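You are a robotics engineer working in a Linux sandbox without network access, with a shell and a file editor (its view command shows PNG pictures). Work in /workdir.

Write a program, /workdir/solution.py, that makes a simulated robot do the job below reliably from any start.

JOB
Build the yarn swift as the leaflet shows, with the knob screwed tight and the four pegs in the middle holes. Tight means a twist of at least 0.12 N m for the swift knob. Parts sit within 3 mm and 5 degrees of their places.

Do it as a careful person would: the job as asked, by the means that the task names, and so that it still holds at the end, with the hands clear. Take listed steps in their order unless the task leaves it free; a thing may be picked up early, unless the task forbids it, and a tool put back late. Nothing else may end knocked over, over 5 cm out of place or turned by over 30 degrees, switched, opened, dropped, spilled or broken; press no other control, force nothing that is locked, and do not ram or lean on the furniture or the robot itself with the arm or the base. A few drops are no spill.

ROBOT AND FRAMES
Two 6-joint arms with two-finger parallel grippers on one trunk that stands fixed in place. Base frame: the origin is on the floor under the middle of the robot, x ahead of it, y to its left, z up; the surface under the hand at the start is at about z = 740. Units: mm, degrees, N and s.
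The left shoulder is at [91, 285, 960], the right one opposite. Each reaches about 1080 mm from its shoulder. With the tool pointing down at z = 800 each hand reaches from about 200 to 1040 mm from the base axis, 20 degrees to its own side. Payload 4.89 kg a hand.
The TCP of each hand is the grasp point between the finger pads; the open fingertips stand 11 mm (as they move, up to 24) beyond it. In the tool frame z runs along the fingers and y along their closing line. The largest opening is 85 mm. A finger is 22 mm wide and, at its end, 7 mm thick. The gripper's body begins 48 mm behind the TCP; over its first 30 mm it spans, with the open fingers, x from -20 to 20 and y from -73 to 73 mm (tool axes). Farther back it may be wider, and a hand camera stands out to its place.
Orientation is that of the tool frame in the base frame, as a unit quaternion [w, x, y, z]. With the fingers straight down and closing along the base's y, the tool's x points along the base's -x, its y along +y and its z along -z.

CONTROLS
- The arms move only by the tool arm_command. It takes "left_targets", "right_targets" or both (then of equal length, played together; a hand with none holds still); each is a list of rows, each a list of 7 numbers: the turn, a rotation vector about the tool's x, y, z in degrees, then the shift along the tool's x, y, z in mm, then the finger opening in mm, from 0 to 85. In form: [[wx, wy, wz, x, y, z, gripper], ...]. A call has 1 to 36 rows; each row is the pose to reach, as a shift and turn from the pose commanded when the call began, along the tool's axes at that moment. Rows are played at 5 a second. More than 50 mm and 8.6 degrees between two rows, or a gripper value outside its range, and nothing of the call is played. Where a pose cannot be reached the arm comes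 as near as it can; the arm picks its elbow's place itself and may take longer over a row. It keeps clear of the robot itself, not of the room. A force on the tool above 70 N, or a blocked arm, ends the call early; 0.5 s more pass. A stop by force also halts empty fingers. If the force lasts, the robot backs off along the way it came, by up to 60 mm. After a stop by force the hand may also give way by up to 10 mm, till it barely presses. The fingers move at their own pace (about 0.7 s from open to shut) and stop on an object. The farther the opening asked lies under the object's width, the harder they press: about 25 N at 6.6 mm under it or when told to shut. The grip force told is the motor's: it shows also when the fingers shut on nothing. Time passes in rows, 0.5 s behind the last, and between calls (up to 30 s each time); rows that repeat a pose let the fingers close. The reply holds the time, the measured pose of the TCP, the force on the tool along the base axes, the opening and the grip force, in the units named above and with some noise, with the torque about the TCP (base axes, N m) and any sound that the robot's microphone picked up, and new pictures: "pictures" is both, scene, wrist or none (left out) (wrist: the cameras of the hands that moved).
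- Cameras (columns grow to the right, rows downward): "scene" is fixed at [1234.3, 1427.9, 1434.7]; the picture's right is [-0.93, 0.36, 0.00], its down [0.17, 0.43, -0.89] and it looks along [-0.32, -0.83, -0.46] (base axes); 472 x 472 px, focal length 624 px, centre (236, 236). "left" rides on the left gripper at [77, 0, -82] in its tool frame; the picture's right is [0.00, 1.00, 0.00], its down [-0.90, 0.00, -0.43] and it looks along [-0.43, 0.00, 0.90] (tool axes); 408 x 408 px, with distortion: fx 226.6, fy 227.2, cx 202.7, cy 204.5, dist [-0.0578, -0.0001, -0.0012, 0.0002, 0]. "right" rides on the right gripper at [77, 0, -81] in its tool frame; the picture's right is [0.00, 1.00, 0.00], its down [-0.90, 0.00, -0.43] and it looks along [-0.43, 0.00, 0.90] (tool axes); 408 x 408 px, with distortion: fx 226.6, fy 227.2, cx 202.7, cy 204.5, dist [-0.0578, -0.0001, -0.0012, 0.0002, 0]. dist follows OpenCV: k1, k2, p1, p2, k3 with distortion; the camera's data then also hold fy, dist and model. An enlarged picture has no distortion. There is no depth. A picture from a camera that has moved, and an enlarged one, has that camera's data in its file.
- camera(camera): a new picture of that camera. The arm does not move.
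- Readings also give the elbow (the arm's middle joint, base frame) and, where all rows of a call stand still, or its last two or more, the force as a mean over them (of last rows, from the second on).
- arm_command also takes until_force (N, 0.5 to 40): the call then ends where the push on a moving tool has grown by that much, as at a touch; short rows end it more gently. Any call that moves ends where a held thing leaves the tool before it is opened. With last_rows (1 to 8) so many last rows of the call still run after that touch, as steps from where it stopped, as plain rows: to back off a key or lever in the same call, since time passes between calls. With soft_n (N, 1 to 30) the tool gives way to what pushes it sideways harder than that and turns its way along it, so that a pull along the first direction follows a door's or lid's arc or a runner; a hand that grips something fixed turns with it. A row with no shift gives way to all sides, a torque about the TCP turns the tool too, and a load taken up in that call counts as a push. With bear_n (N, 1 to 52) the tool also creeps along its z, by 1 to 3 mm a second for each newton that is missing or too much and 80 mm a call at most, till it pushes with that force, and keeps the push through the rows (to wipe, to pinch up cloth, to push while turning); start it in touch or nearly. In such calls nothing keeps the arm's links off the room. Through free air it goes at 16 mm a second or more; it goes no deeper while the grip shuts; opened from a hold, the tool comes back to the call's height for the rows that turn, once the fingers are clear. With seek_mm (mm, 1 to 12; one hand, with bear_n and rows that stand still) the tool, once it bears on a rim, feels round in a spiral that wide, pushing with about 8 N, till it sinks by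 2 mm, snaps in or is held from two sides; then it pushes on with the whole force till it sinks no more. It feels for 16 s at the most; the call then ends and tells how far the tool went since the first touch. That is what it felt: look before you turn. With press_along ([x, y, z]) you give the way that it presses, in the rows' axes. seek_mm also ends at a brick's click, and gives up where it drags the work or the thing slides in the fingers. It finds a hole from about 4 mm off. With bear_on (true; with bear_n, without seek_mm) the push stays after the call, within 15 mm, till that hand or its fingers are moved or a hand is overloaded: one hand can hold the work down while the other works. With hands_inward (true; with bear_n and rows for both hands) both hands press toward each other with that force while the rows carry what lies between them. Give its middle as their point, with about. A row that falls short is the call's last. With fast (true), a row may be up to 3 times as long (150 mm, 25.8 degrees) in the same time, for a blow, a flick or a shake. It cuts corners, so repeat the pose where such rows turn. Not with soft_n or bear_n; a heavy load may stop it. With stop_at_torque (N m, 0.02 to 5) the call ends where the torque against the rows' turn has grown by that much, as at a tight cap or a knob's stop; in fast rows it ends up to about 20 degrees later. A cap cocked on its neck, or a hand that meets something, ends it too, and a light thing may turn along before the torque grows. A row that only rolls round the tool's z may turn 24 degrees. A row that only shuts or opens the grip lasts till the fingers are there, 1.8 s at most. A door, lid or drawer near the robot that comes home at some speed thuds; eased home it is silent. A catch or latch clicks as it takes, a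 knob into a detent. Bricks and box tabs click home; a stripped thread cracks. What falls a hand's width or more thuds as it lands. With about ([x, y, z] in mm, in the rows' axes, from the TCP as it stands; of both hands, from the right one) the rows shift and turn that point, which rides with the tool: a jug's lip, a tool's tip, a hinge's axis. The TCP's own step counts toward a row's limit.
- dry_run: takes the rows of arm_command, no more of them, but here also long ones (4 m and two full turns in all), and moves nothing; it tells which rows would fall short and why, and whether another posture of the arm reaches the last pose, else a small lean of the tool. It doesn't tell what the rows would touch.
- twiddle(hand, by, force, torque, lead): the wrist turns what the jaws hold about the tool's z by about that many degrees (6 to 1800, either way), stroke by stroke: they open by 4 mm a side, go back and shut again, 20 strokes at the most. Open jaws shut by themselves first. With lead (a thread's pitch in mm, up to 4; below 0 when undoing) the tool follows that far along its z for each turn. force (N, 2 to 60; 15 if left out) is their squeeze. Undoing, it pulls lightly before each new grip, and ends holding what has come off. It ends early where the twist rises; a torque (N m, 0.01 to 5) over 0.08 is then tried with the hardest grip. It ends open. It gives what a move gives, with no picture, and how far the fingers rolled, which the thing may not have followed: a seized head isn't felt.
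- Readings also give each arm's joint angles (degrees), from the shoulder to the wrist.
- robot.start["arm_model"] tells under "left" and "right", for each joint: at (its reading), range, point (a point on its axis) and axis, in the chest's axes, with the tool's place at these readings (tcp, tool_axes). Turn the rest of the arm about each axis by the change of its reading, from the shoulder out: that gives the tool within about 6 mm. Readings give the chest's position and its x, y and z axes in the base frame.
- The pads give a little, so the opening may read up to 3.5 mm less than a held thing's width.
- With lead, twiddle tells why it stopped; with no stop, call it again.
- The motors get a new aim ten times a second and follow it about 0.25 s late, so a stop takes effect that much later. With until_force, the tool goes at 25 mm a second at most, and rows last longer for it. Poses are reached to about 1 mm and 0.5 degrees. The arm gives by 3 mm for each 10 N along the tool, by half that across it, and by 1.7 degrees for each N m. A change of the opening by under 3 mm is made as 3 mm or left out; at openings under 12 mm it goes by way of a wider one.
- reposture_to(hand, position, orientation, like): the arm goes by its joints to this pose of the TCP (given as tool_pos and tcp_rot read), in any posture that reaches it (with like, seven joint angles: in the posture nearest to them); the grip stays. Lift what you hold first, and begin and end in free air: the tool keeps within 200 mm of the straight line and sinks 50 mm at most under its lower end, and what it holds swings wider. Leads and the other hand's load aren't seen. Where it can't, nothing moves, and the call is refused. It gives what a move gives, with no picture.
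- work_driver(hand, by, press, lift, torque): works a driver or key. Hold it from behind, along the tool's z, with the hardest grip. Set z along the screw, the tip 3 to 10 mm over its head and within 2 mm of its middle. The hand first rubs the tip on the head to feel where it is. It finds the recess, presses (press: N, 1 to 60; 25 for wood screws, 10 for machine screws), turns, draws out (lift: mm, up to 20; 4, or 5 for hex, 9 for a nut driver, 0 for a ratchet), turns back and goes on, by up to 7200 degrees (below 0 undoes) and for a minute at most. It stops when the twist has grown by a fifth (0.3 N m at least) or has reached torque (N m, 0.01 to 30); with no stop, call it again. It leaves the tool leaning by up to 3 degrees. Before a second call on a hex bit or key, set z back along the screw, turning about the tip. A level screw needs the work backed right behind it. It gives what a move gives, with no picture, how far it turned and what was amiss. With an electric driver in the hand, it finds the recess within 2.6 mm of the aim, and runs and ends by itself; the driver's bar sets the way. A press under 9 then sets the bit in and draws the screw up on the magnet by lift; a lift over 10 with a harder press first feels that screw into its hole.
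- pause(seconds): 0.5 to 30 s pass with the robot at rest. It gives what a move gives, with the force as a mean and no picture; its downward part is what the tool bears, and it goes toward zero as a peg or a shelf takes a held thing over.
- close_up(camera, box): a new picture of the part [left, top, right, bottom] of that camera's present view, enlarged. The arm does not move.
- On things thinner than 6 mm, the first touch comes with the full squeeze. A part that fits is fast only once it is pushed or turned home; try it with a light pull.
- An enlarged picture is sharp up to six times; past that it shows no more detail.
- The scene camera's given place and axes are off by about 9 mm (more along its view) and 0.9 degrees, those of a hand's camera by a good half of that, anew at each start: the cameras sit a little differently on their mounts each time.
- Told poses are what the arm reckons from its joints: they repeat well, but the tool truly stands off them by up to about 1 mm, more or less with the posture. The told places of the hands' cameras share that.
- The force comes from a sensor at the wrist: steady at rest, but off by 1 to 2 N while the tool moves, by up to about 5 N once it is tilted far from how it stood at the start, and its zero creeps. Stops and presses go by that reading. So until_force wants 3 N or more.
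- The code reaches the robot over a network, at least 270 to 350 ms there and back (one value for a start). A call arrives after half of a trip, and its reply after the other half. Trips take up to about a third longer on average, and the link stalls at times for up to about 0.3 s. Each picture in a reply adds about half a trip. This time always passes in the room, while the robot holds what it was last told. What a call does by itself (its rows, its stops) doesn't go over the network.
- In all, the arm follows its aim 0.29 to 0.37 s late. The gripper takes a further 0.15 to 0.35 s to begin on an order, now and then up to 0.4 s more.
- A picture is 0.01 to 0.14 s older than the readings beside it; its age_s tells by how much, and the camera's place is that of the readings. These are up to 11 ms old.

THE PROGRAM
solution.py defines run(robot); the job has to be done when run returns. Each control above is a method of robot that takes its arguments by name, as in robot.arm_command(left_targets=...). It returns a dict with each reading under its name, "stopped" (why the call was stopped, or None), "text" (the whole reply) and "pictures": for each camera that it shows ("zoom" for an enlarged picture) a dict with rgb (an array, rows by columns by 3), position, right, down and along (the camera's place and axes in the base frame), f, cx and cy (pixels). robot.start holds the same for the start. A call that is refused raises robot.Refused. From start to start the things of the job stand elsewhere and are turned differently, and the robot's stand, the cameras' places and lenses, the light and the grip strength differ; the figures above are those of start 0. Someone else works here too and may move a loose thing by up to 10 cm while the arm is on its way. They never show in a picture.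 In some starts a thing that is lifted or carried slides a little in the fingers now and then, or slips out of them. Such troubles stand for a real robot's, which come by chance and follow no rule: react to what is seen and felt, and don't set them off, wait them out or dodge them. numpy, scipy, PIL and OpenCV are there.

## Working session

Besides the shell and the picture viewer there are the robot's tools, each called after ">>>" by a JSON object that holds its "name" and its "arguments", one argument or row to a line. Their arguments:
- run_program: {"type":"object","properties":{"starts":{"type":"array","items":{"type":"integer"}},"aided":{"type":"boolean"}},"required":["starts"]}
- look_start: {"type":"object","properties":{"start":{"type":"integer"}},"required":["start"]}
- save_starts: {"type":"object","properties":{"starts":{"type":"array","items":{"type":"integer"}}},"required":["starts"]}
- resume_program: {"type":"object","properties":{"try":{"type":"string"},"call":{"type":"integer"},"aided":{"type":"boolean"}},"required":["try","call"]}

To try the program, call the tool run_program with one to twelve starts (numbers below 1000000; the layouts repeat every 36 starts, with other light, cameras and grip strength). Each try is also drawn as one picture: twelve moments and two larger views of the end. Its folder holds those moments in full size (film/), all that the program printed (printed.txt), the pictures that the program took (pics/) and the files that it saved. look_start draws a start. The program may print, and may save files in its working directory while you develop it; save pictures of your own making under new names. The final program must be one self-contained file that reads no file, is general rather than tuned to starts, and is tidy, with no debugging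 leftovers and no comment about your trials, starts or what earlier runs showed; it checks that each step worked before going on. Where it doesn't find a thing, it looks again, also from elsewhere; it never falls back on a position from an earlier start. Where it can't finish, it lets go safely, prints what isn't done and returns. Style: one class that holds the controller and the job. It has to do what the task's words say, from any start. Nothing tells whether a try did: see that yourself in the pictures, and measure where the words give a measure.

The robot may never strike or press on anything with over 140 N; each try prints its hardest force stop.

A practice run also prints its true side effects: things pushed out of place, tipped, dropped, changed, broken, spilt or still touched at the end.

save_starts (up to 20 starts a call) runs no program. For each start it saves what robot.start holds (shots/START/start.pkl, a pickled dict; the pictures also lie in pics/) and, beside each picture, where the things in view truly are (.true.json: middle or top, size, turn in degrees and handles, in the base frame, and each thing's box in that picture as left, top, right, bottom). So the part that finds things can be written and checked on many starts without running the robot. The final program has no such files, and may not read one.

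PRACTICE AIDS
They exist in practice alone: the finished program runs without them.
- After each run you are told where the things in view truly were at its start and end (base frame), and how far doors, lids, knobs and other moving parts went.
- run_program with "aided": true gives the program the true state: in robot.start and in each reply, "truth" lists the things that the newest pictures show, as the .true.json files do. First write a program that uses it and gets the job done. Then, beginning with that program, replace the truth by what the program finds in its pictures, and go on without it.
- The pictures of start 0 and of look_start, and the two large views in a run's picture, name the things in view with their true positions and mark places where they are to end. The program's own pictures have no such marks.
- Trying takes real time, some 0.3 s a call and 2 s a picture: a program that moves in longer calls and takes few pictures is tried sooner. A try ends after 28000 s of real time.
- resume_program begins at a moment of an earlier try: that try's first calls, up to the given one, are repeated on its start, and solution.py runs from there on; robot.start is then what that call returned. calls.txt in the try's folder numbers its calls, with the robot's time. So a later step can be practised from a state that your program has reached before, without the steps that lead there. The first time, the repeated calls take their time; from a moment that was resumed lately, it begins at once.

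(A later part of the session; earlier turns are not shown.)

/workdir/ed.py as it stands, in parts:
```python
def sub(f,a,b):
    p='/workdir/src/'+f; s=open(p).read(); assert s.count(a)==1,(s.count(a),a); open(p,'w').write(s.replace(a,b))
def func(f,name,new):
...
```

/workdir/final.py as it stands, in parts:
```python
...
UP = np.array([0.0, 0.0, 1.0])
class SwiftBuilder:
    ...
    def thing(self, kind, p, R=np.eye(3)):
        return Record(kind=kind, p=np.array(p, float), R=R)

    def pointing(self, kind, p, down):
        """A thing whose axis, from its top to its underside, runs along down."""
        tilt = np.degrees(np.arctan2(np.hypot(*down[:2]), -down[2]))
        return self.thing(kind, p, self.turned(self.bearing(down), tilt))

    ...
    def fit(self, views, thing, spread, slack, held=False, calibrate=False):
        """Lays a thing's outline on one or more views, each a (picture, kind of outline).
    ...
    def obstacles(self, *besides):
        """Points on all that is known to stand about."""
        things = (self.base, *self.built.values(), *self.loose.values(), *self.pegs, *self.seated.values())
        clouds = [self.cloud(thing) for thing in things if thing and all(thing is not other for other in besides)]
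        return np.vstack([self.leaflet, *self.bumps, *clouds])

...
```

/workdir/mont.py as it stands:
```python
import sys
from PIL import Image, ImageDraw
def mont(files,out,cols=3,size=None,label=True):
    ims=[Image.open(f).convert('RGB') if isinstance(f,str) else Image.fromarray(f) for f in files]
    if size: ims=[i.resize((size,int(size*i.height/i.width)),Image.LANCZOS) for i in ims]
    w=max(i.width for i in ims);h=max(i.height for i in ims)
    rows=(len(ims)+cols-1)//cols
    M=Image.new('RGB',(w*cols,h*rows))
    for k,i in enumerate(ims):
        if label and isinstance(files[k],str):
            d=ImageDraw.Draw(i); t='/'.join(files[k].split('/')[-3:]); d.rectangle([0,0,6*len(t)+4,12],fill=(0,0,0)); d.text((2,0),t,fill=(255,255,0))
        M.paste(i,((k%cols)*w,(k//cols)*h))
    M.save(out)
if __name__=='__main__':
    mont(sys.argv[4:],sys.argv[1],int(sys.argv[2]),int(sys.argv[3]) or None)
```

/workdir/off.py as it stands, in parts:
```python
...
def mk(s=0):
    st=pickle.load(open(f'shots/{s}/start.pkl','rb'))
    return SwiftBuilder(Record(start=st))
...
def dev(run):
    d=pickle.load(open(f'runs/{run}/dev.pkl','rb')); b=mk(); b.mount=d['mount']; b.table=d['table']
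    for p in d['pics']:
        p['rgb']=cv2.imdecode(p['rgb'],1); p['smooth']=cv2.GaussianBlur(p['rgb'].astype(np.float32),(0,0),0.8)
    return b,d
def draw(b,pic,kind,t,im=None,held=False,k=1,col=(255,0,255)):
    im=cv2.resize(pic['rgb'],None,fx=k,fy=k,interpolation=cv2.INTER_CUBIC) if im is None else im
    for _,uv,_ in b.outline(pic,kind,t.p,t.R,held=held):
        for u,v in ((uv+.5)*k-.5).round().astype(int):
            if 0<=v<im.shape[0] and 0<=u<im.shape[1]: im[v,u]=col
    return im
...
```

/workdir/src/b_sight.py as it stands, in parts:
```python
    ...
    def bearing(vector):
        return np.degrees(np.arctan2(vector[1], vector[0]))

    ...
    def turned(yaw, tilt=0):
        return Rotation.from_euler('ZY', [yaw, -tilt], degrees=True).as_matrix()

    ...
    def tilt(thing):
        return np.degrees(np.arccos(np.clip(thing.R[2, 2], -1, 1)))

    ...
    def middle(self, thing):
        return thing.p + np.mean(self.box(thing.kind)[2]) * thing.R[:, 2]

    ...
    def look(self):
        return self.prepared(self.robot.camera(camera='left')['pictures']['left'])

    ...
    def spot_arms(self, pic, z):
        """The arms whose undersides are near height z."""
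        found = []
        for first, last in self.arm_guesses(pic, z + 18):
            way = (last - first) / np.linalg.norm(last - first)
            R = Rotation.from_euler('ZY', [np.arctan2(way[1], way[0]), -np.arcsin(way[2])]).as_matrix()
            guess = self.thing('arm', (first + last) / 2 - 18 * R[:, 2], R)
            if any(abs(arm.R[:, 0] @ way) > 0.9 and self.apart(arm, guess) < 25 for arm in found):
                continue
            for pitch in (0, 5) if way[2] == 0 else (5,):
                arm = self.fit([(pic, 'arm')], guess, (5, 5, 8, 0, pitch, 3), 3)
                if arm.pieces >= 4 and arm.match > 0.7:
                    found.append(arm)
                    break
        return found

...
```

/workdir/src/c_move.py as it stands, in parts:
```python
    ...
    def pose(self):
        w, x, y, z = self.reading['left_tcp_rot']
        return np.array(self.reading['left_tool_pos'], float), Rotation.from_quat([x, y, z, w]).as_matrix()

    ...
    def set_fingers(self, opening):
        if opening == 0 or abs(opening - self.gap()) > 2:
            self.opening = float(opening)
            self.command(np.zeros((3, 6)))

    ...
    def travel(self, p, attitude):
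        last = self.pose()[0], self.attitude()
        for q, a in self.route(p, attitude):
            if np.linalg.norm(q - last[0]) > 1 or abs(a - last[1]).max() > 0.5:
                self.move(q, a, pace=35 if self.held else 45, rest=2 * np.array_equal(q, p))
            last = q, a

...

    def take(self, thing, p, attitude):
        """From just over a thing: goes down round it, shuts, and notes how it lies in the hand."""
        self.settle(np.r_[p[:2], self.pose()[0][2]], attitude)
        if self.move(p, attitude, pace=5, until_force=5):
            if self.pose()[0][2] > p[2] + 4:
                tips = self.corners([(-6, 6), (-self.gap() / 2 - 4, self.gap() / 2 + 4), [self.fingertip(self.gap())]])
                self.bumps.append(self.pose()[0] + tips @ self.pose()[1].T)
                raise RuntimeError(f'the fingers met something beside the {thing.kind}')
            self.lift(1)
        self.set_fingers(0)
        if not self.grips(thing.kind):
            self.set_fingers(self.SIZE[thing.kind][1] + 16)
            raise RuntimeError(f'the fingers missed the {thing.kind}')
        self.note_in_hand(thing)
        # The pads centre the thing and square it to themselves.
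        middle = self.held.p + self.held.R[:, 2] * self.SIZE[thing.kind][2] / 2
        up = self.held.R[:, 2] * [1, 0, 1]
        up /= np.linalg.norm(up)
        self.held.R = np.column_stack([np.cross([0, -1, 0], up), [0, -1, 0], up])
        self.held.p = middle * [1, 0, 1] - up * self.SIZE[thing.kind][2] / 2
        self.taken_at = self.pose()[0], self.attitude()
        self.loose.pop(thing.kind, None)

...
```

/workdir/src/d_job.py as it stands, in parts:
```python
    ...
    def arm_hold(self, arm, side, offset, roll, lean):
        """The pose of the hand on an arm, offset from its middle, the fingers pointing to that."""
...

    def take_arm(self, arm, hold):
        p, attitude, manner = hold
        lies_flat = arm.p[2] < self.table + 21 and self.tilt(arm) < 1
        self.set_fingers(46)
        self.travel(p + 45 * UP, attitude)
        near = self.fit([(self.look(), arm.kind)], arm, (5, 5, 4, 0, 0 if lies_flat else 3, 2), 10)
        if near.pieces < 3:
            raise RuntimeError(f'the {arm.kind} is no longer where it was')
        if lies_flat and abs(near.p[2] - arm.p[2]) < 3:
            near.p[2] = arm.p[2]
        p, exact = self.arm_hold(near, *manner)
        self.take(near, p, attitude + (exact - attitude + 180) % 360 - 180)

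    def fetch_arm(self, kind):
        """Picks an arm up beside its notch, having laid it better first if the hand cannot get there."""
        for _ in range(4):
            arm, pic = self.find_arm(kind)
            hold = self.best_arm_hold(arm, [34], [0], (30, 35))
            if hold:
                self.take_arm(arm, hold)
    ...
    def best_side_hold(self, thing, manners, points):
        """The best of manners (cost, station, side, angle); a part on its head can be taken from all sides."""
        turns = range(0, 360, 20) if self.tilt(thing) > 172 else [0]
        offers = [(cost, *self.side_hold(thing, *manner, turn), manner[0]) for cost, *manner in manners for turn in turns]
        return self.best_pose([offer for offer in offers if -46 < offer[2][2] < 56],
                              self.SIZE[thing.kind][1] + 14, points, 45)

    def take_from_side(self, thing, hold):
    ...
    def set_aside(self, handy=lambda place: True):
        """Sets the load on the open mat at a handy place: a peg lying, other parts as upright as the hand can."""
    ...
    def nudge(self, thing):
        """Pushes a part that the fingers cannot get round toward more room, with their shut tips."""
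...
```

```bash
cd /workdir; cat src/z_dev.py; cat mk.sh; cat off.py; cat ed.py; cat lg.sh ctx.sh; ls; ls runs 2>/dev/null | tail -5
```

```text
import pickle, traceback, sys, copy, os, json, time
CFG=__CFG__
STATE=('opening','mount','table','base','held','taken_at','loose','pegs','built','seated','leaflet')
class Dev(SwiftBuilder):
    def __init__(self, robot):
        me=self; me.ncall=0
        class Spy:
            Refused=robot.Refused; start=robot.start
            def __getattr__(s,n):
                f=getattr(robot,n)
                def g(**k):
                    r=f(**k); me.ncall+=1
                    if n in('twiddle','pause'):
                        me.reading=r; me.say(n,r['left_tool_pos'],r['left_finger_gap'],r['stopped'],[l[:200] for l in r['text'].split('\n') if l and not l.startswith(('left','right','time','chest','stopped'))])
                    return r
                return g
        if CFG.get('resume'):
            robot.start.setdefault('arm_model',{'left':{'point':[[0,0,0]]}})
        super().__init__(Spy()); self.pics=[]; self.fits=[]; self.snaps=[]; self.out=open('dev.txt','w')
        self.rng=np.random.default_rng(int(robot.start['pictures']['left']['rgb'].sum())+CFG.get('seed',0) if not CFG.get('resume') else CFG.get('seed',0))
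        self.faults=dict(CFG.get('faults',{})); self.skip=0
        if CFG.get('resume'):
            self.shoulder=CFG['shoulder']; self.__dict__.update(CFG['state']); self.skip=CFG['step']
    def say(self,*a):
        print('%6.1f'%self.reading['time'],*a,file=self.out); self.out.flush()
    def prepared(self,pic):
        p=super().prepared(pic); p['id']=len(self.pics); f=sys._getframe(2); names=[]
        while f and len(names)<3: names.append(f.f_code.co_name); f=f.f_back
        p['who']='<'.join(names); p['t']=self.reading['time']; self.pics.append({k:v for k,v in p.items() if k!='smooth'}); return p
    def fit(self,views,thing,spread,slack,**kw):
        r=super().fit(views,thing,spread,slack,**kw); f=sys._getframe(1); who=f.f_code.co_name
        if who in('<listcomp>','<genexpr>'): who=f.f_back.f_code.co_name
        self.fits.append(dict(who=who,views=[(p['id'],k) for p,k in views],thing=self.thing(thing.kind,thing.p,thing.R),spread=spread,slack=slack,kw=kw,res=self.thing(r.kind,r.p,r.R),match=r.match,mount=self.mount.copy(),table=self.table))
        if not who.startswith(('spot_','trial')): self.say('fit#%d'%(len(self.fits)-1),who,[(p['id'],k) for p,k in views][:2],'m%.2f n%d'%(r.match,r.pieces),r.p.round(1),'d',(thing.R.T@(r.p-thing.p)).round(1),Rotation.from_matrix(thing.R.T@r.R).as_rotvec(degrees=True).round(1))
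        return r
    def check_peg(self,pic):
        a=self.in_hand(); n=len(self.fits); ok=super().check_peg(pic); b=self.in_hand()
        self.say('check_peg',pic['id'],ok,len(self.fits)-n,'m%.2f'%max(f['match'] for f in self.fits[n:]),(b.p-a.p).round(1),Rotation.from_matrix(a.R.T@b.R).as_rotvec(degrees=True).round(1)); return ok
    def site_cost(self,c):
        r=super().site_cost(c)
        if c is self.base.p: self.say('site_cost',round(r,1),c.round())
        return r
    def take(self,thing,p,a):
        super().take(thing,p,a); self.fuse=None
        if self.faults.get(thing.kind,0)>0 and self.rng.random()<CFG.get('p',1):
            self.faults[thing.kind]-=1; self.fuse=int(self.rng.integers(*CFG.get('rows',(2,34))))
    def command(self,rows,**o):
        if self.held and getattr(self,'fuse',None) is not None and not o:
            if self.fuse<len(rows):
                t=[[*map(float,r),0.] for r in rows[:self.fuse+1]]; w=self.gap()+5
                t+=[t[-1][:6]+[w]]*4
                self.reading=self.robot.arm_command(left_targets=t); self.say('FAULT drop',self.held.kind,self.in_hand().p.round()); self.fuse=None
                rows=np.zeros((3,6))
            else: self.fuse-=len(rows)
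        try: return super().command(rows,**o)
        finally:
            r=self.reading; f=sys._getframe(1); names=[]
            while f and len(names)<4:
                if f.f_code.co_name not in('move','lift','<lambda>','st','attempt'): names.append(f.f_code.co_name)
                f=f.f_back
            extra=[l[:110] for l in r['text'].split('\n') if l and not l.startswith(('left_','right_','time','chest','left joints allow','right joints allow')) and 'as was asked' not in l]
            self.say('cmd','<'.join(names[:3]),r['left_tool_pos'],self.attitude().round(0),'g',r['left_finger_gap'],'F',r['left_force'],{k:v for k,v in o.items() if k not in('press_along','about')} or '','TOUCH' if r['stopped'] else '',('load %s'%self.in_hand().p.round(1)) if self.held else '',extra or '')
    def attempt(self,name,step):
        self.nstep=getattr(self,'nstep',-1)+1
        if self.nstep<self.skip or (self.nstep>CFG.get('last',99) and name!='hands clear'): return True
        self.say('=====',name); first=[CFG.get('resume') and self.nstep==self.skip and CFG['again']]
        def st(again):
            again=again or first[0]
            self.snaps.append(dict(step=self.nstep,again=again,t=self.reading['time'],call=self.ncall,state=copy.deepcopy({k:getattr(self,k) for k in STATE})))
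            try: step(again)
            except Exception as e: self.say('!!!!!',repr(e)); raise
        return super().attempt(name,st)
def run(robot):
    if CFG.get('resume'): CFG.update(pickle.loads(bytes.fromhex(CFG['resume'])))
    b=Dev(robot); import builtins; real=builtins.print
    globals()['print']=lambda *a,**k: None if (not k and str(a[0]).startswith('done')) else real(*a,**k)
    try: b.build()
    except Exception: real(traceback.format_exc()[-900:])
    finally:
        for p in b.pics:
            p['rgb']=cv2.imencode('.png',np.ascontiguousarray(p['rgb']))[1]
        pickle.dump(dict(pics=b.pics,fits=b.fits,mount=b.mount,table=b.table,snaps=b.snaps,shoulder=b.shoulder),open('dev.pkl','wb'))
#!/bin/bash
# mk.sh [final | 'python dict']
cd /workdir; cat src/a_head.py src/b_sight.py src/c_move.py src/d_job.py src/e_run.py > final.py
if [ "$1" = final ]; then cp final.py solution.py; else python3 - "${1:-dict()}" <<'P'
import sys,pickle
cfg=eval(sys.argv[1])
if 'resume' in cfg:
    run,t=cfg['resume']; d=pickle.load(open(f'runs/{run}/dev.pkl','rb')); s=min(d['snaps'],key=lambda s:abs(s['t']-t))
    print('snap',s['step'],s['again'],s['t'],[l for l in open(f'runs/{run}/calls.txt') if abs(float(l.split()[1])-s['t'])<0.06],s['call'])
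    cfg['resume']=pickle.dumps(dict(step=s['step'],again=s['again'],state=s['state'],shoulder=d['shoulder'])).hex()
open('solution.py','w').write(open('final.py').read()+open('src/z_dev.py').read().replace('__CFG__',repr(cfg)))
P
fi
python3 -m py_compile solution.py && wc -l final.py
"""offline harness: a builder without robot"""
import pickle,json,sys
exec(open('final.py').read())
from mont import mont
def mk(s=0):
    st=pickle.load(open(f'shots/{s}/start.pkl','rb'))
    return SwiftBuilder(Record(start=st))
def things(s):
    out={}
    for c in('scene','left','right'):
        for t in json.load(open(f'shots/{s}/pics/000_{c}.true.json'))['things']:
            out[(t['name'],tuple(t['centre']))]=t
    return list(out.values())
def dev(run):
    d=pickle.load(open(f'runs/{run}/dev.pkl','rb')); b=mk(); b.mount=d['mount']; b.table=d['table']
    for p in d['pics']:
        p['rgb']=cv2.imdecode(p['rgb'],1); p['smooth']=cv2.GaussianBlur(p['rgb'].astype(np.float32),(0,0),0.8)
    return b,d
def draw(b,pic,kind,t,im=None,held=False,k=1,col=(255,0,255)):
    im=cv2.resize(pic['rgb'],None,fx=k,fy=k,interpolation=cv2.INTER_CUBIC) if im is None else im
    for _,uv,_ in b.outline(pic,kind,t.p,t.R,held=held):
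        for u,v in ((uv+.5)*k-.5).round().astype(int):
            if 0<=v<im.shape[0] and 0<=u<im.shape[1]: im[v,u]=col
    return im
def fitpic(b,d,i):
    f=d['fits'][i]; b.mount=f['mount']; out=[]
    for pid,kind in f['views']:
        p=d['pics'][pid]; im=draw(b,p,kind,f['thing'],held=f['kw'].get('held',False),col=(0,255,255))
        im=draw(b,p,kind,f['res'],im,held=f['kw'].get('held',False))
        cv2.putText(im,f"#{i} p{pid} {kind} {f['match']:.2f}",(3,14),0,0.5,(255,255,0),1); out.append(im)
    return out
def sub(f,a,b):
    p='/workdir/src/'+f; s=open(p).read(); assert s.count(a)==1,(s.count(a),a); open(p,'w').write(s.replace(a,b))
def func(f,name,new):
    import re
    p='/workdir/src/'+f; s=open(p).read()
    m=re.search(r'(    @staticmethod\n)?    def '+name+r'\(.*?(?=\n\n    (?:def |@|# ---)|\n*\Z)',s,re.S); assert m,name
    new=new.strip('\n')
    if new: s=s[:m.start()]+new+s[m.end():]
    else: s=s[:m.start()]+s[m.end():].lstrip('\n')
    open(p,'w').write(s)
#!/bin/bash
# lg.sh run from to
awk -v a=${2:-0} -v b=${3:-99999} '$1>=a && $1<=b' runs/$1/dev.txt | sed -e 's/  */ /g' -e "s/{'until_force': \([0-9]*\)}/uf\1/" -e 's/, /,/g' | cut -c1-${W:-200}
#!/bin/bash
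# ctx.sh run pattern before after [nth]
grep -h -m${5:-1} -B$3 -A$4 "$2" runs/$1/dev.txt | sed -e 's/  */ /g' -e "s/{'until_force': \([0-9]*\)}/uf\1/" -e 's/, /,/g' -e 's/<st\b//' -e 's/<attempt//g' | cut -c1-${W:-180}
__pycache__
ctx.sh
e1.py
e2.py
e3.py
e4.py
e5.py
e6.py
e7.py
ed.py
eng.py
exp.py
final.py
kin.py
lg.sh
lib0.py
lib1.py
mk.sh
mont.py
off.py
pics
runs
shots
solution.py
src
src_v1
src_v2
start0
t1.py
t10.py
t11.py
t12.py
t13.py
t14.py
t15.py
t16.py
t17.py
t18.py
t19.py
t2.py
t20.py
t21.py
t22.py
t23.py
t24.py
t3.py
t4.py
t5.py
t6.py
t7.py
t8.py
t9.py
tmp
v.py
vis0.py
032_start37
032_start38
032_start39
032_start40
032_start41
```

```bash
cd /workdir; export OMP_NUM_THREADS=1 OPENBLAS_NUM_THREADS=1; grep -n "FAULT\|!!!!!\|=====" runs/032_start37/dev.txt | head -30; grep "take_arm\|find_arm" runs/032_start37/dev.txt | grep fit | head -12 | cut -c1-200; cat runs/032_start37/printed.txt | head -30
```

```text
1:   0.0 ===== finding the parts
16:  41.5 !!!!! RuntimeError('the views of the base do not agree')
33:  97.5 ===== bush on the spindle
76: 182.1 ===== lower arm on the spindle
121: 282.1 FAULT drop lower arm [1020.  446.  800.]
124: 286.4 !!!!! RuntimeError('the lower arm has left the fingers')
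142: 334.7 !!!!! RuntimeError('the lower arm is no longer where it was')
159: 382.1 !!!!! RuntimeError('the lower arm is no longer where it was')
176: 429.1 !!!!! RuntimeError('the lower arm is no longer where it was')
193: 476.6 !!!!! RuntimeError('the lower arm is no longer where it was')
211: 525.5 !!!!! RuntimeError('the lower arm is no longer where it was')
228: 573.3 !!!!! RuntimeError('the lower arm is no longer where it was')
245: 620.6 !!!!! RuntimeError('the lower arm is no longer where it was')
246: 620.6 ===== hands clear
 199.2 fit#158 take_arm [(46, 'upper arm')] m1.00 n4 [1062.7  433.8  748.1] d [-0.1 -0.3 -0.9] [ 0.  0. -0.]
 235.6 fit#163 take_arm [(50, 'lower arm')] m1.00 n5 [1114.4  478.6  748.2] d [-0.3 -0.  -0.9] [0. 0. 0.]
 268.4 fit#168 take_arm [(54, 'lower arm')] m1.00 n4 [1044.7  483.5  747.9] d [ 0.  -0.2 -1.1] [0. 0. 0.]
 334.7 fit#178 take_arm [(62, 'lower arm')] m0.45 n1 [1010.2  438.5  749. ] d [-0.3 -1.  -0. ] [0.  0.  0.2]
 382.1 fit#194 take_arm [(70, 'lower arm')] m0.53 n2 [1011.   439.2  748.2] d [ 0.1  0.1 -0.8] [0.  0.  0.1]
 429.1 fit#205 take_arm [(78, 'lower arm')] m0.51 n2 [1010.6  439.   748.6] d [-0.2 -0.1 -0.5] [0.  0.  0.2]
 476.6 fit#220 take_arm [(86, 'lower arm')] m0.44 n1 [1010.5  438.8  748.7] d [-0.2 -0.6 -0.3] [0.  0.  0.2]
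 525.5 fit#232 take_arm [(94, 'lower arm')] m0.53 n1 [1010.8  439.1  748.4] d [-0.2 -0.2 -0.7] [0.  0.  0.3]
 573.3 fit#248 take_arm [(102, 'lower arm')] m0.55 n2 [1011.4  439.3  748.3] d [ 0.   0.3 -0.8] [0.  0.  0.1]
 620.6 fit#262 take_arm [(110, 'lower arm')] m0.49 n2 [1010.4  438.6  748.8] d [-0.2 -0.7 -0.3] [0.  0.  0.1]
finding the parts: the views of the base do not agree
lower arm on the spindle: the lower arm has left the fingers
lower arm on the spindle: the lower arm is no longer where it was
lower arm on the spindle: the lower arm is no longer where it was
lower arm on the spindle: the lower arm is no longer where it was
lower arm on the spindle: the lower arm is no longer where it was
lower arm on the spindle: the lower arm is no longer where it was
lower arm on the spindle: the lower arm is no longer where it was
lower arm on the spindle: the lower arm is no longer where it was
not done: lower arm on the spindle; upper arm crosswise; collar on the spindle; knob screwed tight; peg 1 in a middle hole; peg 2 in a middle hole; peg 3 in a middle hole; peg 4 in a middle hole
```

```bash
cd /workdir; export OMP_NUM_THREADS=1 OPENBLAS_NUM_THREADS=1; cat > t25.py <<'E'
from off import *
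b,d=dev('032_start37')
ims=[]
for i in (178,194):
    f=d['fits'][i]; b.mount=f['mount']; pic=d['pics'][f['views'][0][0]]
    th=f['thing']
    print(th.p.round(1), Rotation.from_matrix(th.R).as_euler('ZYX',degrees=True).round(1))
    for roll in (0,-15,15,-30,30):
        R=th.R@Rotation.from_euler('x',roll,degrees=True).as_matrix()
        g=b.thing(th.kind,th.p+18*th.R[:,2]-18*R[:,2],R)
        r=b.fit([(pic,th.kind)],g,(5,5,4,8,3,2),10)
        print(i,roll,round(r.match,2),r.pieces,r.p.round(1),Rotation.from_matrix(r.R).as_euler('ZYX',degrees=True).round(1))
    ims.append(draw(b,pic,th.kind,f['res'],k=2))
mont(ims,'tmp/a.png',2)
E
python3 t25.py
```

```text
[1011.2  439.   749. ] [-46.4   0.    0. ]
178 0 1.0 5 [1015.2  444.   748.4] [-46.4  -1.4  23. ]
178 -15 0.98 5 [1013.8  442.7  747.7] [-46.4  -1.4  15.7]
178 15 0.97 5 [1015.8  444.6  748.8] [-46.4  -1.3  26. ]
178 -30 0.48 2 [1004.3  434.5  747.7] [-46.1  -1.6 -27.4]
178 30 0.91 5 [1016.1  444.9  749.1] [-46.4  -1.2  27.9]
[1010.8  439.3  749. ] [-46.3   0.    0. ]
194 0 1.0 5 [1015.   444.1  748.1] [-46.4  -1.5  22.7]
194 -15 0.98 5 [1013.7  442.7  747.5] [-46.4  -1.4  15.6]
194 15 0.97 5 [1015.6  444.6  748.6] [-46.5  -1.4  25.7]
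194 -30 0.45 2 [1004.6  434.7  747.5] [-46.1  -1.6 -26.3]
194 30 0.92 5 [1016.   444.9  748.9] [-46.5  -1.3  27.8]
```

View /workdir/tmp/a.png

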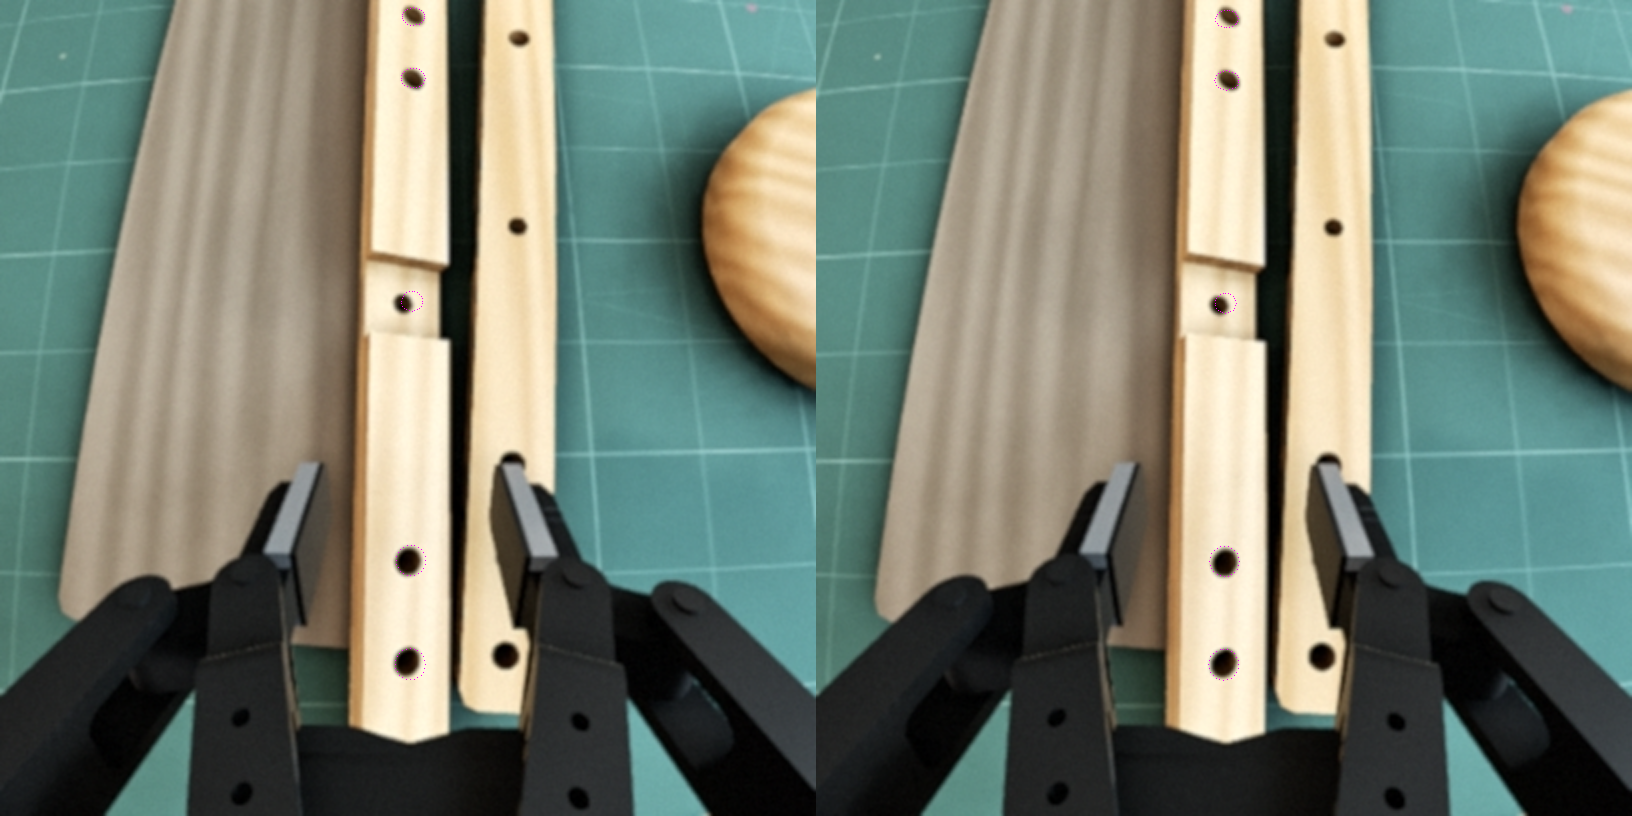

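```bash
cd /workdir; export OMP_NUM_THREADS=1 OPENBLAS_NUM_THREADS=1; cat > e8.py <<'E'
from ed import *
func('d_job.py','take_arm','''
    def take_arm(self, arm, hold):
        p, attitude, manner = hold
        lies_flat = arm.p[2] < self.table + 21 and self.tilt(arm) < 1
        self.set_fingers(46)
        self.travel(p + 45 * UP, attitude)
        views = [(self.look(), arm.kind)]
        near = self.fit(views, arm, (5, 5, 4, 0, 0 if lies_flat else 3, 2), 10)
        if lies_flat and abs(near.p[2] - arm.p[2]) < 3:
            near.p[2] = arm.p[2]
        if near.match < 0.8:
            near = max(near, self.fit(views, arm, (5, 5, 4, 10, 3, 2), 10), key=lambda fit: fit.match)
        if near.pieces < 3:
            raise RuntimeError(f'the {arm.kind} is no longer where it was')
        # An arm that lies on an edge rolls level between the pads.
        near = self.arm_along(arm.kind, self.middle(near), near.R[:, 0])
        p, exact = self.arm_hold(near, *manner)
        self.take(near, p, attitude + (exact - attitude + 180) % 360 - 180, short=10)
''')
sub('b_sight.py','''    @staticmethod
    def apart(thing, other):''','''    def arm_along(self, kind, middle, way):
        R = self.turned(self.bearing(way), np.degrees(np.arctan2(way[2], np.hypot(*way[:2]))))
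        return self.thing(kind, middle - 9 * R[:, 2], R)

    @staticmethod
    def apart(thing, other):''')
sub('b_sight.py','''            way = (last - first) / np.linalg.norm(last - first)
            R = Rotation.from_euler('ZY', [np.arctan2(way[1], way[0]), -np.arcsin(way[2])]).as_matrix()
            guess = self.thing('arm', (first + last) / 2 - 18 * R[:, 2], R)
''','''            way = (last - first) / np.linalg.norm(last - first)
            guess = self.arm_along('arm', (first + last) / 2, way)
            guess.p -= 9 * guess.R[:, 2]
''')
sub('c_move.py','''    def take(self, thing, p, attitude):
        """From just over a thing: goes down round it, shuts, and notes how it lies in the hand."""
''','''    def take(self, thing, p, attitude, short=4):
        """From just over a thing: goes down round it, or so much short of that, shuts, and notes how it lies."""
''')
sub('c_move.py','if self.pose()[0][2] > p[2] + 4:','if self.pose()[0][2] > p[2] + short:')
E
python3 e8.py; ./mk.sh; python3 - <<'E'
from off import *
b=mk(); a=b.arm_along('arm',np.zeros(3),np.array([0.6,0.6,0.3])); print(a.R[:,0], np.array([0.6,0.6,0.3])/np.linalg.norm([0.6,0.6,0.3]))
E
W=170 ./ctx.sh 031_start14 'has left the fingers' 22 3
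```

```text
1825 final.py
[0.66666667 0.66666667 0.33333333] [0.66666667 0.66666667 0.33333333]
 179.6 fit#183 fit_fallen_disc [(9,'fallen bush')] m0.25 n0 [755.1 167.2 763.8] d [ 2.1 -8.5 -2.7] [ -2.4 -13.7 -0. ]
 179.6 fit#184 fit_fallen_disc [(9,'fallen bush')] m0.16 n0 [769. 177. 760.6] d [-1. 1.8 12.7] [-4.2 -5.2 0. ]
 179.6 fit#185 fit_fallen_disc [(9,'fallen bush')] m0.15 n0 [776.4 160.7 761. ] d [-0.6 2.5 -6.7] [-10.5 -2.5 0. ]
 179.6 fit#186 fit_fallen_disc [(9,'fallen bush')] m0.17 n0 [773.8 169.4 763. ] d [1.4 1.6 0.4] [-2.2 2.4 -0. ]
 190.9 cmd travel<look_down<measure_fallen [688.3,159.8,968.2] [21. 0. 25.] g 84.8 F [-0.4,-1.7,1.3] 
 194.9 cmd travel<look_down<measure_fallen [735.8,169.5,922.4] [120. 0. 25.] g 84.8 F [0.6,-2.8,-0.9] 
 194.9 fit#187 measure_fallen [(9,'fallen bush'),(11,'fallen bush')] m0.67 n2 [772.2 178.2 751. ] d [-8.9 0.1 -2.9] [0.3 0.9 0. ]
 198.5 cmd set_fingers<take_from_side<right_disc [735.8,169.4,922.4] [120. 0. 25.] g 54.0 F [0.3,-2.6,-1.1] 
 203.8 cmd travel<take_from_side<right_disc [751.3,172.4,864.4] [-27. 0. 11.] g 54.0 F [0.6,0.7,1.4] 
 209.2 cmd travel<take_from_side<right_disc [766.2,176.1,808.8] [-167. -0. -2.] g 54.0 F [0.2,-0.4,0.1] 
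 209.2 fit#188 take_from_side [(12,'fallen bush')] m0.98 n1 [772. 177.5 759. ] d [ 8. -0.6 0.6] [-0.2 -0.9 0. ]
 211.4 cmd settle<take<take [764.7,176.6,808.8] [-167. -0. -2.] g 54.0 F [0.8,-0.5,0.3] 
 212.9 cmd settle<take<take [766.0,175.8,808.7] [-167. -0. -2.] g 54.0 F [0.1,-0.2,-0.4] 
 216.2 cmd take<take<take_from_side [765.3,176.1,771.8] [-167. -0. -2.] g 54.0 F [0.6,0.1,0.3] uf5 
 218.8 cmd set_fingers<take<take [765.3,176.3,772.0] [-167. 0. -2.] g 39.6 F [0.1,-0.3,0.0] 
 222.1 cmd draw_out<take_from_side<right_disc [765.2,176.3,811.9] [-167. 0. -2.] g 39.6 F [0.3,-0.3,-0.9] uf10 load [771.8 177.8 798.9] 
 227.3 cmd travel<look_down<open_mat [702.2,310.9,917.5] [-19. 0. 11.] g 39.6 F [0.2,0.0,0.2] load [693.3 314. 906.3] 
 232.4 cmd travel<look_down<open_mat [637.9,449.0,1025.3] [134. -0. 24.] g 39.6 F [1.0,-2.1,-1.6] load [ 646.1 440.5 1016.6] 
 234.2 cmd travel<look_down<open_mat [632.9,458.9,1033.2] [144. -0. 25.] g 39.6 F [1.4,-1.9,-1.5] load [ 642.6 452. 1024.7] 
 242.0 pause [757.5,176.2,800.8] 0.0 None []
 244.4 pause [757.5,176.2,800.8] 0.0 None []
 244.4 cmd travel<put_down<set_aside [757.5,176.2,800.8] [30. 0. -1.] g 0.0 F [0.2,0.0,0.0] 
 244.4 !!!!! RuntimeError('the bush has left the fingers')
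 246.3 cmd set_fingers<draw_back<build [757.5,176.2,800.8] [30. 0. -1.] g 30.0 F [0.3,0.4,0.1] 
 251.5 cmd draw_back<build<run [757.6,176.3,870.2] [30. 0. -1.] g 30.0 F [0.4,0.5,-1.1] uf10 
 256.4 cmd travel<look_down<overviews [800.0,340.2,1012.4] [133. -0. 25.] g 30.0 F [0.5,-1.7,-0.8] 
```

```bash
cd /workdir; export OMP_NUM_THREADS=1 OPENBLAS_NUM_THREADS=1; cat > e8.py <<'E'
from ed import *
func('d_job.py','right_disc','''
    def right_disc(self, disc):
        """Turns a fallen bush, collar or knob upright, or by a quarter turn at least if it lies on its head."""
        station = self.SIZE[disc.kind][2] / 2 + 6 * (disc.kind == 'knob' and self.tilt(disc) < 135)
        manners = [(100 * ((angle + 40 + 5 * side) // 90) + abs(angle - self.tilt(disc)) / 5 + 3 * (side < 0),
                    station, side, angle) for side in (1, -1) for angle in range(0, 181, 10)]
        flipped = self.pointing(disc.kind, 2 * self.middle(disc) - disc.p, disc.R[:, 2])
        for limit, lying in itertools.product((100, np.inf), [disc] if disc.kind == 'knob' else [disc, flipped]):
            hold = self.best_side_hold(lying, [way for way in manners if way[0] < limit], self.obstacles(disc))
            if hold:
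                self.take_from_side(lying, hold)
                self.set_aside(lambda place: self.tilt(place) < 20 or self.best_side_hold(
                    place, [(0, station, 1, self.tilt(place) - 50)], self.obstacles()))
                return
        self.nudge(disc)
''')
E
python3 e8.py; ./mk.sh "dict(faults={'peg':2}, seed=0, p=1, rows=(2,34))"
```

```text
1827 final.py
```

>>> {"name": "run_program", "arguments": {
  "starts": [42,43,44,45,46,47]
}}

```text
start 42: the program ran to its end; ended at 153 s after 78 calls; force stops 0; side effects: none; picture: runs/033_start42/film.png
truly, at the start (base frame, mm): swift base middle [899.0, 272.0, 780.0], turned -104.0 degrees; nylon bush middle [557.0, 155.0, 767.0], turned -131.0 degrees; swift arm middle [1074.0, 489.0, 758.0], turned -54.0 degrees; swift arm middle [1018.0, 449.0, 758.0], turned -54.0 degrees; brass collar middle [514.0, 106.0, 764.0], turned -131.0 degrees; swift peg middle [615.0, 115.0, 810.0], turned -131.0 degrees; swift peg middle [618.0, 50.0, 810.0], turned -131.0 degrees; swift peg middle [554.0, 45.0, 810.0], turned -131.0 degrees; swift peg middle [557.0, -19.0, 810.0], turned -131.0 degrees; swift knob middle [474.0, 61.0, 771.0], turned -131.0 degrees; swift peg board middle [558.0, 73.0, 750.0], turned -131.0 degrees
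truly, at the end (base frame, mm): swift base middle [901.0, 311.0, 780.0], turned -102.0 degrees; nylon bush middle [901.0, 311.0, 779.0], turned -136.0 degrees; swift arm middle [1074.0, 489.0, 758.0], turned -54.0 degrees; swift arm middle [1018.0, 449.0, 758.0], turned -54.0 degrees; brass collar middle [514.0, 106.0, 764.0], turned -131.0 degrees; swift peg middle [615.0, 115.0, 810.0], turned -131.0 degrees; swift peg middle [618.0, 50.0, 810.0], turned -131.0 degrees; swift peg middle [554.0, 45.0, 810.0], turned -131.0 degrees; swift peg middle [557.0, -19.0, 810.0], turned -131.0 degrees; swift knob middle [474.0, 61.0, 771.0], turned -131.0 degrees; swift arm board middle [1046.0, 469.0, 744.0], turned -144.0 degrees
ion.py", line 1900, in attempt
    return super().attempt(name,st)
           ~~~~~~~~~~~~~~~^^^^^^^^^
  File "solution.py", line 1788, in attempt
    step(count > 0)
    ~~~~^^^^^^^^^^^
  File "solution.py", line 1898, in st
    try: step(again)
         ~~~~^^^^^^^
  File "solution.py", line 1442, in fit_arm
    self.fetch_arm(kind)
    ~~~~~~~~~~~~~~^^^^^^
  File "solution.py", line 1194, in fetch_arm
    self.shift_arm(other, self.free_place(other, place))
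    ~~~~~~~~~~~~~~^^^^^^^^^^^^^^^^^^^^^^^^^^^^^^^^^^^^^^
  File "solution.py", line 1248, in shift_arm
    self.take_arm(arm, hold)
    ~~~~~~~~~~~~~^^^^^^^^^^^
  File "solution.py", line 1178, in take_arm
    self.take(near, p, attitude + (exact - attitude + 180) % 360 - 180, short=10)
    ~~~~~~~~~^^^^^^^^^^^^^^^^^^^^^^^^^^^^^^^^^^^^^^^^^^^^^^^^^^^^^^^^^^^^^^^^^^^^
TypeError: Dev.take() got an unexpected keyword argument 'short'

start 43: the program ran to its end; ended at 114 s after 59 calls; force stops 0; side effects: none; picture: runs/033_start43/film.png
truly, at the start (base frame, mm): swift base middle [830.0, 288.0, 780.0], turned -133.0 degrees; nylon bush middle [653.0, 166.0, 767.0], turned -168.0 degrees; swift arm middle [1059.0, 493.0, 758.0], turned -54.0 degrees; swift arm middle [1004.0, 453.0, 758.0], turned -54.0 degrees; brass collar middle [589.0, 152.0, 764.0], turned -168.0 degrees; swift peg middle [675.0, 99.0, 810.0], turned -168.0 degrees; swift peg middle [639.0, 45.0, 810.0], turned -168.0 degrees; swift peg middle [585.0, 80.0, 810.0], turned -168.0 degrees; swift peg middle [549.0, 27.0, 810.0], turned -168.0 degrees; swift knob middle [530.0, 140.0, 771.0], turned -168.0 degrees; swift peg board middle [604.0, 99.0, 750.0], turned -168.0 degrees
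truly, at the end (base frame, mm): swift base middle [830.0, 288.0, 780.0], turned -133.0 degrees; nylon bush middle [830.0, 288.0, 779.0], turned -173.0 degrees; swift arm middle [1059.0, 493.0, 758.0], turned -54.0 degrees; swift arm middle [1004.0, 453.0, 758.0], turned -54.0 degrees; brass collar middle [589.0, 152.0, 764.0], turned -168.0 degrees; swift peg middle [675.0, 99.0, 810.0], turned -168.0 degrees; swift peg middle [639.0, 45.0, 810.0], turned -168.0 degrees; swift peg middle [585.0, 80.0, 810.0], turned -168.0 degrees; swift peg middle [549.0, 27.0, 810.0], turned -168.0 degrees; swift knob middle [530.0, 140.0, 771.0], turned -168.0 degrees; swift arm board middle [1032.0, 473.0, 744.0], turned -144.0 degrees
      ~~~~~~~^^
  File "solution.py", line 1811, in build
    while steps and self.attempt(*steps[0]):
                    ~~~~~~~~~~~~^^^^^^^^^^^
  File "solution.py", line 1900, in attempt
    return super().attempt(name,st)
           ~~~~~~~~~~~~~~~^^^^^^^^^
  File "solution.py", line 1788, in attempt
    step(count > 0)
    ~~~~^^^^^^^^^^^
  File "solution.py", line 1898, in st
    try: step(again)
         ~~~~^^^^^^^
  File "solution.py", line 1442, in fit_arm
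    self.fetch_arm(kind)
    ~~~~~~~~~~~~~~^^^^^^
  File "solution.py", line 1186, in fetch_arm
    self.take_arm(arm, hold)
    ~~~~~~~~~~~~~^^^^^^^^^^^
  File "solution.py", line 1178, in take_arm
    self.take(near, p, attitude + (exact - attitude + 180) % 360 - 180, short=10)
    ~~~~~~~~~^^^^^^^^^^^^^^^^^^^^^^^^^^^^^^^^^^^^^^^^^^^^^^^^^^^^^^^^^^^^^^^^^^^^
TypeError: Dev.take() got an unexpected keyword argument 'short'

start 44: the program ran to its end; ended at 123 s after 63 calls; force stops 0; side effects: none; picture: runs/033_start44/film.png
truly, at the start (base frame, mm): swift base middle [821.0, 339.0, 780.0], turned -116.0 degrees; nylon bush middle [539.0, 280.0, 767.0], turned -146.0 degrees; swift arm middle [1055.0, 600.0, 758.0], turned -57.0 degrees; swift arm middle [998.0, 564.0, 758.0], turned -57.0 degrees; brass collar middle [485.0, 243.0, 764.0], turned -146.0 degrees; swift peg middle [584.0, 226.0, 810.0], turned -146.0 degrees; swift peg middle [571.0, 163.0, 810.0], turned -146.0 degrees; swift peg middle [508.0, 174.0, 810.0], turned -146.0 degrees; swift peg middle [495.0, 111.0, 810.0], turned -146.0 degrees; swift knob middle [435.0, 210.0, 771.0], turned -146.0 degrees; swift peg board middle [519.0, 200.0, 750.0], turned -146.0 degrees
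truly, at the end (base frame, mm): swift base middle [821.0, 339.0, 780.0], turned -116.0 degrees; nylon bush middle [822.0, 339.0, 779.0], turned -141.0 degrees; swift arm middle [1055.0, 600.0, 758.0], turned -57.0 degrees; swift arm middle [998.0, 564.0, 758.0], turned -57.0 degrees; brass collar middle [485.0, 243.0, 764.0], turned -146.0 degrees; swift peg middle [584.0, 226.0, 810.0], turned -146.0 degrees; swift peg middle [571.0, 163.0, 810.0], turned -146.0 degrees; swift peg middle [508.0, 174.0, 810.0], turned -146.0 degrees; swift peg middle [495.0, 111.0, 810.0], turned -146.0 degrees; swift knob middle [435.0, 210.0, 771.0], turned -146.0 degrees; swift arm board middle [1026.0, 582.0, 744.0], turned -147.0 degrees; yarn swift leaflet middle [1072.0, 165.0, 873.0], turned -131.0 degrees
ion.py", line 1900, in attempt
    return super().attempt(name,st)
           ~~~~~~~~~~~~~~~^^^^^^^^^
  File "solution.py", line 1788, in attempt
    step(count > 0)
    ~~~~^^^^^^^^^^^
  File "solution.py", line 1898, in st
    try: step(again)
         ~~~~^^^^^^^
  File "solution.py", line 1442, in fit_arm
    self.fetch_arm(kind)
    ~~~~~~~~~~~~~~^^^^^^
  File "solution.py", line 1194, in fetch_arm
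    self.shift_arm(other, self.free_place(other, place))
    ~~~~~~~~~~~~~~^^^^^^^^^^^^^^^^^^^^^^^^^^^^^^^^^^^^^^
  File "solution.py", line 1248, in shift_arm
    self.take_arm(arm, hold)
    ~~~~~~~~~~~~~^^^^^^^^^^^
  File "solution.py", line 1178, in take_arm
    self.take(near, p, attitude + (exact - attitude + 180) % 360 - 180, short=10)
    ~~~~~~~~~^^^^^^^^^^^^^^^^^^^^^^^^^^^^^^^^^^^^^^^^^^^^^^^^^^^^^^^^^^^^^^^^^^^^
TypeError: Dev.take() got an unexpected keyword argument 'short'

start 45: the program ran to its end; ended at 173 s after 88 calls; force stops 0; side effects: none; picture: runs/033_start45/film.png
truly, at the start (base frame, mm): swift base middle [814.0, 444.0, 780.0], turned -143.0 degrees; nylon bush middle [513.0, 290.0, 767.0], turned -139.0 degrees; swift arm middle [1019.0, 611.0, 758.0], turned -59.0 degrees; swift arm middle [961.0, 575.0, 758.0], turned -59.0 degrees; brass collar middle [463.0, 248.0, 764.0], turned -139.0 degrees; swift peg middle [564.0, 242.0, 810.0], turned -139.0 degrees; swift peg middle [558.0, 178.0, 810.0], turned -139.0 degrees; swift peg middle [494.0, 182.0, 810.0], turned -139.0 degrees; swift peg middle [489.0, 118.0, 810.0], turned -139.0 degrees; swift knob middle [418.0, 209.0, 771.0], turned -139.0 degrees; swift peg board middle [502.0, 208.0, 750.0], turned -139.0 degrees
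truly, at the end (base frame, mm): swift base middle [814.0, 444.0, 780.0], turned -143.0 degrees; nylon bush middle [814.0, 444.0, 779.0], turned -133.0 degrees; swift arm middle [1019.0, 611.0, 758.0], turned -59.0 degrees; swift arm middle [961.0, 575.0, 758.0], turned -59.0 degrees; brass collar middle [463.0, 248.0, 764.0], turned -139.0 degrees; swift peg middle [564.0, 242.0, 810.0], turned -139.0 degrees; swift peg middle [558.0, 178.0, 810.0], turned -139.0 degrees; swift peg middle [494.0, 182.0, 810.0], turned -139.0 degrees; swift peg middle [489.0, 118.0, 810.0], turned -139.0 degrees; swift knob middle [418.0, 209.0, 771.0], turned -139.0 degrees; swift arm board middle [990.0, 593.0, 744.0], turned -149.0 degrees; yarn swift leaflet middle [1012.0, 164.0, 873.0], turned -134.0 degrees
bush on the spindle: the fingers missed the bush
ion.py", line 1900, in attempt
    return super().attempt(name,st)
           ~~~~~~~~~~~~~~~^^^^^^^^^
  File "solution.py", line 1788, in attempt
    step(count > 0)
    ~~~~^^^^^^^^^^^
  File "solution.py", line 1898, in st
    try: step(again)
         ~~~~^^^^^^^
  File "solution.py", line 1442, in fit_arm
    self.fetch_arm(kind)
    ~~~~~~~~~~~~~~^^^^^^
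  File "solution.py", line 1194, in fetch_arm
    self.shift_arm(other, self.free_place(other, place))
    ~~~~~~~~~~~~~~^^^^^^^^^^^^^^^^^^^^^^^^^^^^^^^^^^^^^^
  File "solution.py", line 1248, in shift_arm
    self.take_arm(arm, hold)
    ~~~~~~~~~~~~~^^^^^^^^^^^
  File "solution.py", line 1178, in take_arm
    self.take(near, p, attitude + (exact - attitude + 180) % 360 - 180, short=10)
    ~~~~~~~~~^^^^^^^^^^^^^^^^^^^^^^^^^^^^^^^^^^^^^^^^^^^^^^^^^^^^^^^^^^^^^^^^^^^^
TypeError: Dev.take() got an unexpected keyword argument 'short'

start 46: the program ran to its end; ended at 117 s after 61 calls; force stops 0; side effects: none; picture: runs/033_start46/film.png
truly, at the start (base frame, mm): swift base middle [809.0, 308.0, 780.0], turned -120.0 degrees; nylon bush middle [552.0, 204.0, 767.0], turned -155.0 degrees; swift arm middle [1062.0, 546.0, 758.0], turned -64.0 degrees; swift arm middle [1001.0, 516.0, 758.0], turned -64.0 degrees; brass collar middle [492.0, 176.0, 764.0], turned -155.0 degrees; swift peg middle [588.0, 143.0, 810.0], turned -155.0 degrees; swift peg middle [565.0, 83.0, 810.0], turned -155.0 degrees; swift peg middle [504.0, 104.0, 810.0], turned -155.0 degrees; swift peg middle [482.0, 44.0, 810.0], turned -155.0 degrees; swift knob middle [438.0, 150.0, 771.0], turned -155.0 degrees; swift peg board middle [519.0, 128.0, 750.0], turned -155.0 degrees
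truly, at the end (base frame, mm): swift base middle [809.0, 308.0, 780.0], turned -120.0 degrees; nylon bush middle [809.0, 308.0, 779.0], turned -159.0 degrees; swift arm middle [1062.0, 546.0, 758.0], turned -64.0 degrees; swift arm middle [1001.0, 516.0, 758.0], turned -64.0 degrees; brass collar middle [492.0, 176.0, 764.0], turned -155.0 degrees; swift peg middle [588.0, 143.0, 810.0], turned -155.0 degrees; swift peg middle [565.0, 83.0, 810.0], turned -155.0 degrees; swift peg middle [504.0, 104.0, 810.0], turned -155.0 degrees; swift peg middle [482.0, 44.0, 810.0], turned -155.0 degrees; swift knob middle [438.0, 150.0, 771.0], turned -155.0 degrees; swift arm board middle [1032.0, 531.0, 744.0], turned -154.0 degrees
ion.py", line 1900, in attempt
    return super().attempt(name,st)
           ~~~~~~~~~~~~~~~^^^^^^^^^
  File "solution.py", line 1788, in attempt
    step(count > 0)
    ~~~~^^^^^^^^^^^
  File "solution.py", line 1898, in st
    try: step(again)
         ~~~~^^^^^^^
  File "solution.py", line 1442, in fit_arm
    self.fetch_arm(kind)
    ~~~~~~~~~~~~~~^^^^^^
  File "solution.py", line 1194, in fetch_arm
    self.shift_arm(other, self.free_place(other, place))
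    ~~~~~~~~~~~~~~^^^^^^^^^^^^^^^^^^^^^^^^^^^^^^^^^^^^^^
  File "solution.py", line 1248, in shift_arm
    self.take_arm(arm, hold)
    ~~~~~~~~~~~~~^^^^^^^^^^^
  File "solution.py", line 1178, in take_arm
    self.take(near, p, attitude + (exact - attitude + 180) % 360 - 180, short=10)
    ~~~~~~~~~^^^^^^^^^^^^^^^^^^^^^^^^^^^^^^^^^^^^^^^^^^^^^^^^^^^^^^^^^^^^^^^^^^^^
TypeError: Dev.take() got an unexpected keyword argument 'short'

start 47: the program ran to its end; ended at 117 s after 60 calls; force stops 0; side effects: none; picture: runs/033_start47/film.png
truly, at the start (base frame, mm): swift base middle [867.0, 250.0, 780.0], turned -139.0 degrees; nylon bush middle [588.0, 166.0, 767.0], turned -142.0 degrees; swift arm middle [1114.0, 498.0, 758.0], turned -51.0 degrees; swift arm middle [1061.0, 455.0, 758.0], turned -51.0 degrees; brass collar middle [536.0, 126.0, 764.0], turned -142.0 degrees; swift peg middle [636.0, 116.0, 810.0], turned -142.0 degrees; swift peg middle [628.0, 52.0, 810.0], turned -142.0 degrees; swift peg middle [564.0, 59.0, 810.0], turned -142.0 degrees; swift peg middle [555.0, -5.0, 810.0], turned -142.0 degrees; swift knob middle [488.0, 89.0, 771.0], turned -142.0 degrees; swift peg board middle [573.0, 85.0, 750.0], turned -142.0 degrees
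truly, at the end (base frame, mm): swift base middle [867.0, 250.0, 780.0], turned -139.0 degrees; nylon bush middle [867.0, 250.0, 779.0], turned -137.0 degrees; swift arm middle [1114.0, 498.0, 758.0], turned -51.0 degrees; swift arm middle [1061.0, 455.0, 758.0], turned -51.0 degrees; swift peg middle [628.0, 52.0, 810.0], turned -142.0 degrees; swift peg middle [564.0, 59.0, 810.0], turned -142.0 degrees; swift peg middle [555.0, -5.0, 810.0], turned -142.0 degrees; swift arm board middle [1088.0, 477.0, 744.0], turned -141.0 degrees
ion.py", line 1900, in attempt
    return super().attempt(name,st)
           ~~~~~~~~~~~~~~~^^^^^^^^^
  File "solution.py", line 1788, in attempt
    step(count > 0)
    ~~~~^^^^^^^^^^^
  File "solution.py", line 1898, in st
    try: step(again)
         ~~~~^^^^^^^
  File "solution.py", line 1442, in fit_arm
    self.fetch_arm(kind)
    ~~~~~~~~~~~~~~^^^^^^
  File "solution.py", line 1194, in fetch_arm
    self.shift_arm(other, self.free_place(other, place))
    ~~~~~~~~~~~~~~^^^^^^^^^^^^^^^^^^^^^^^^^^^^^^^^^^^^^^
  File "solution.py", line 1248, in shift_arm
    self.take_arm(arm, hold)
    ~~~~~~~~~~~~~^^^^^^^^^^^
  File "solution.py", line 1178, in take_arm
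    self.take(near, p, attitude + (exact - attitude + 180) % 360 - 180, short=10)
    ~~~~~~~~~^^^^^^^^^^^^^^^^^^^^^^^^^^^^^^^^^^^^^^^^^^^^^^^^^^^^^^^^^^^^^^^^^^^^
TypeError: Dev.take() got an unexpected keyword argument 'short'
```

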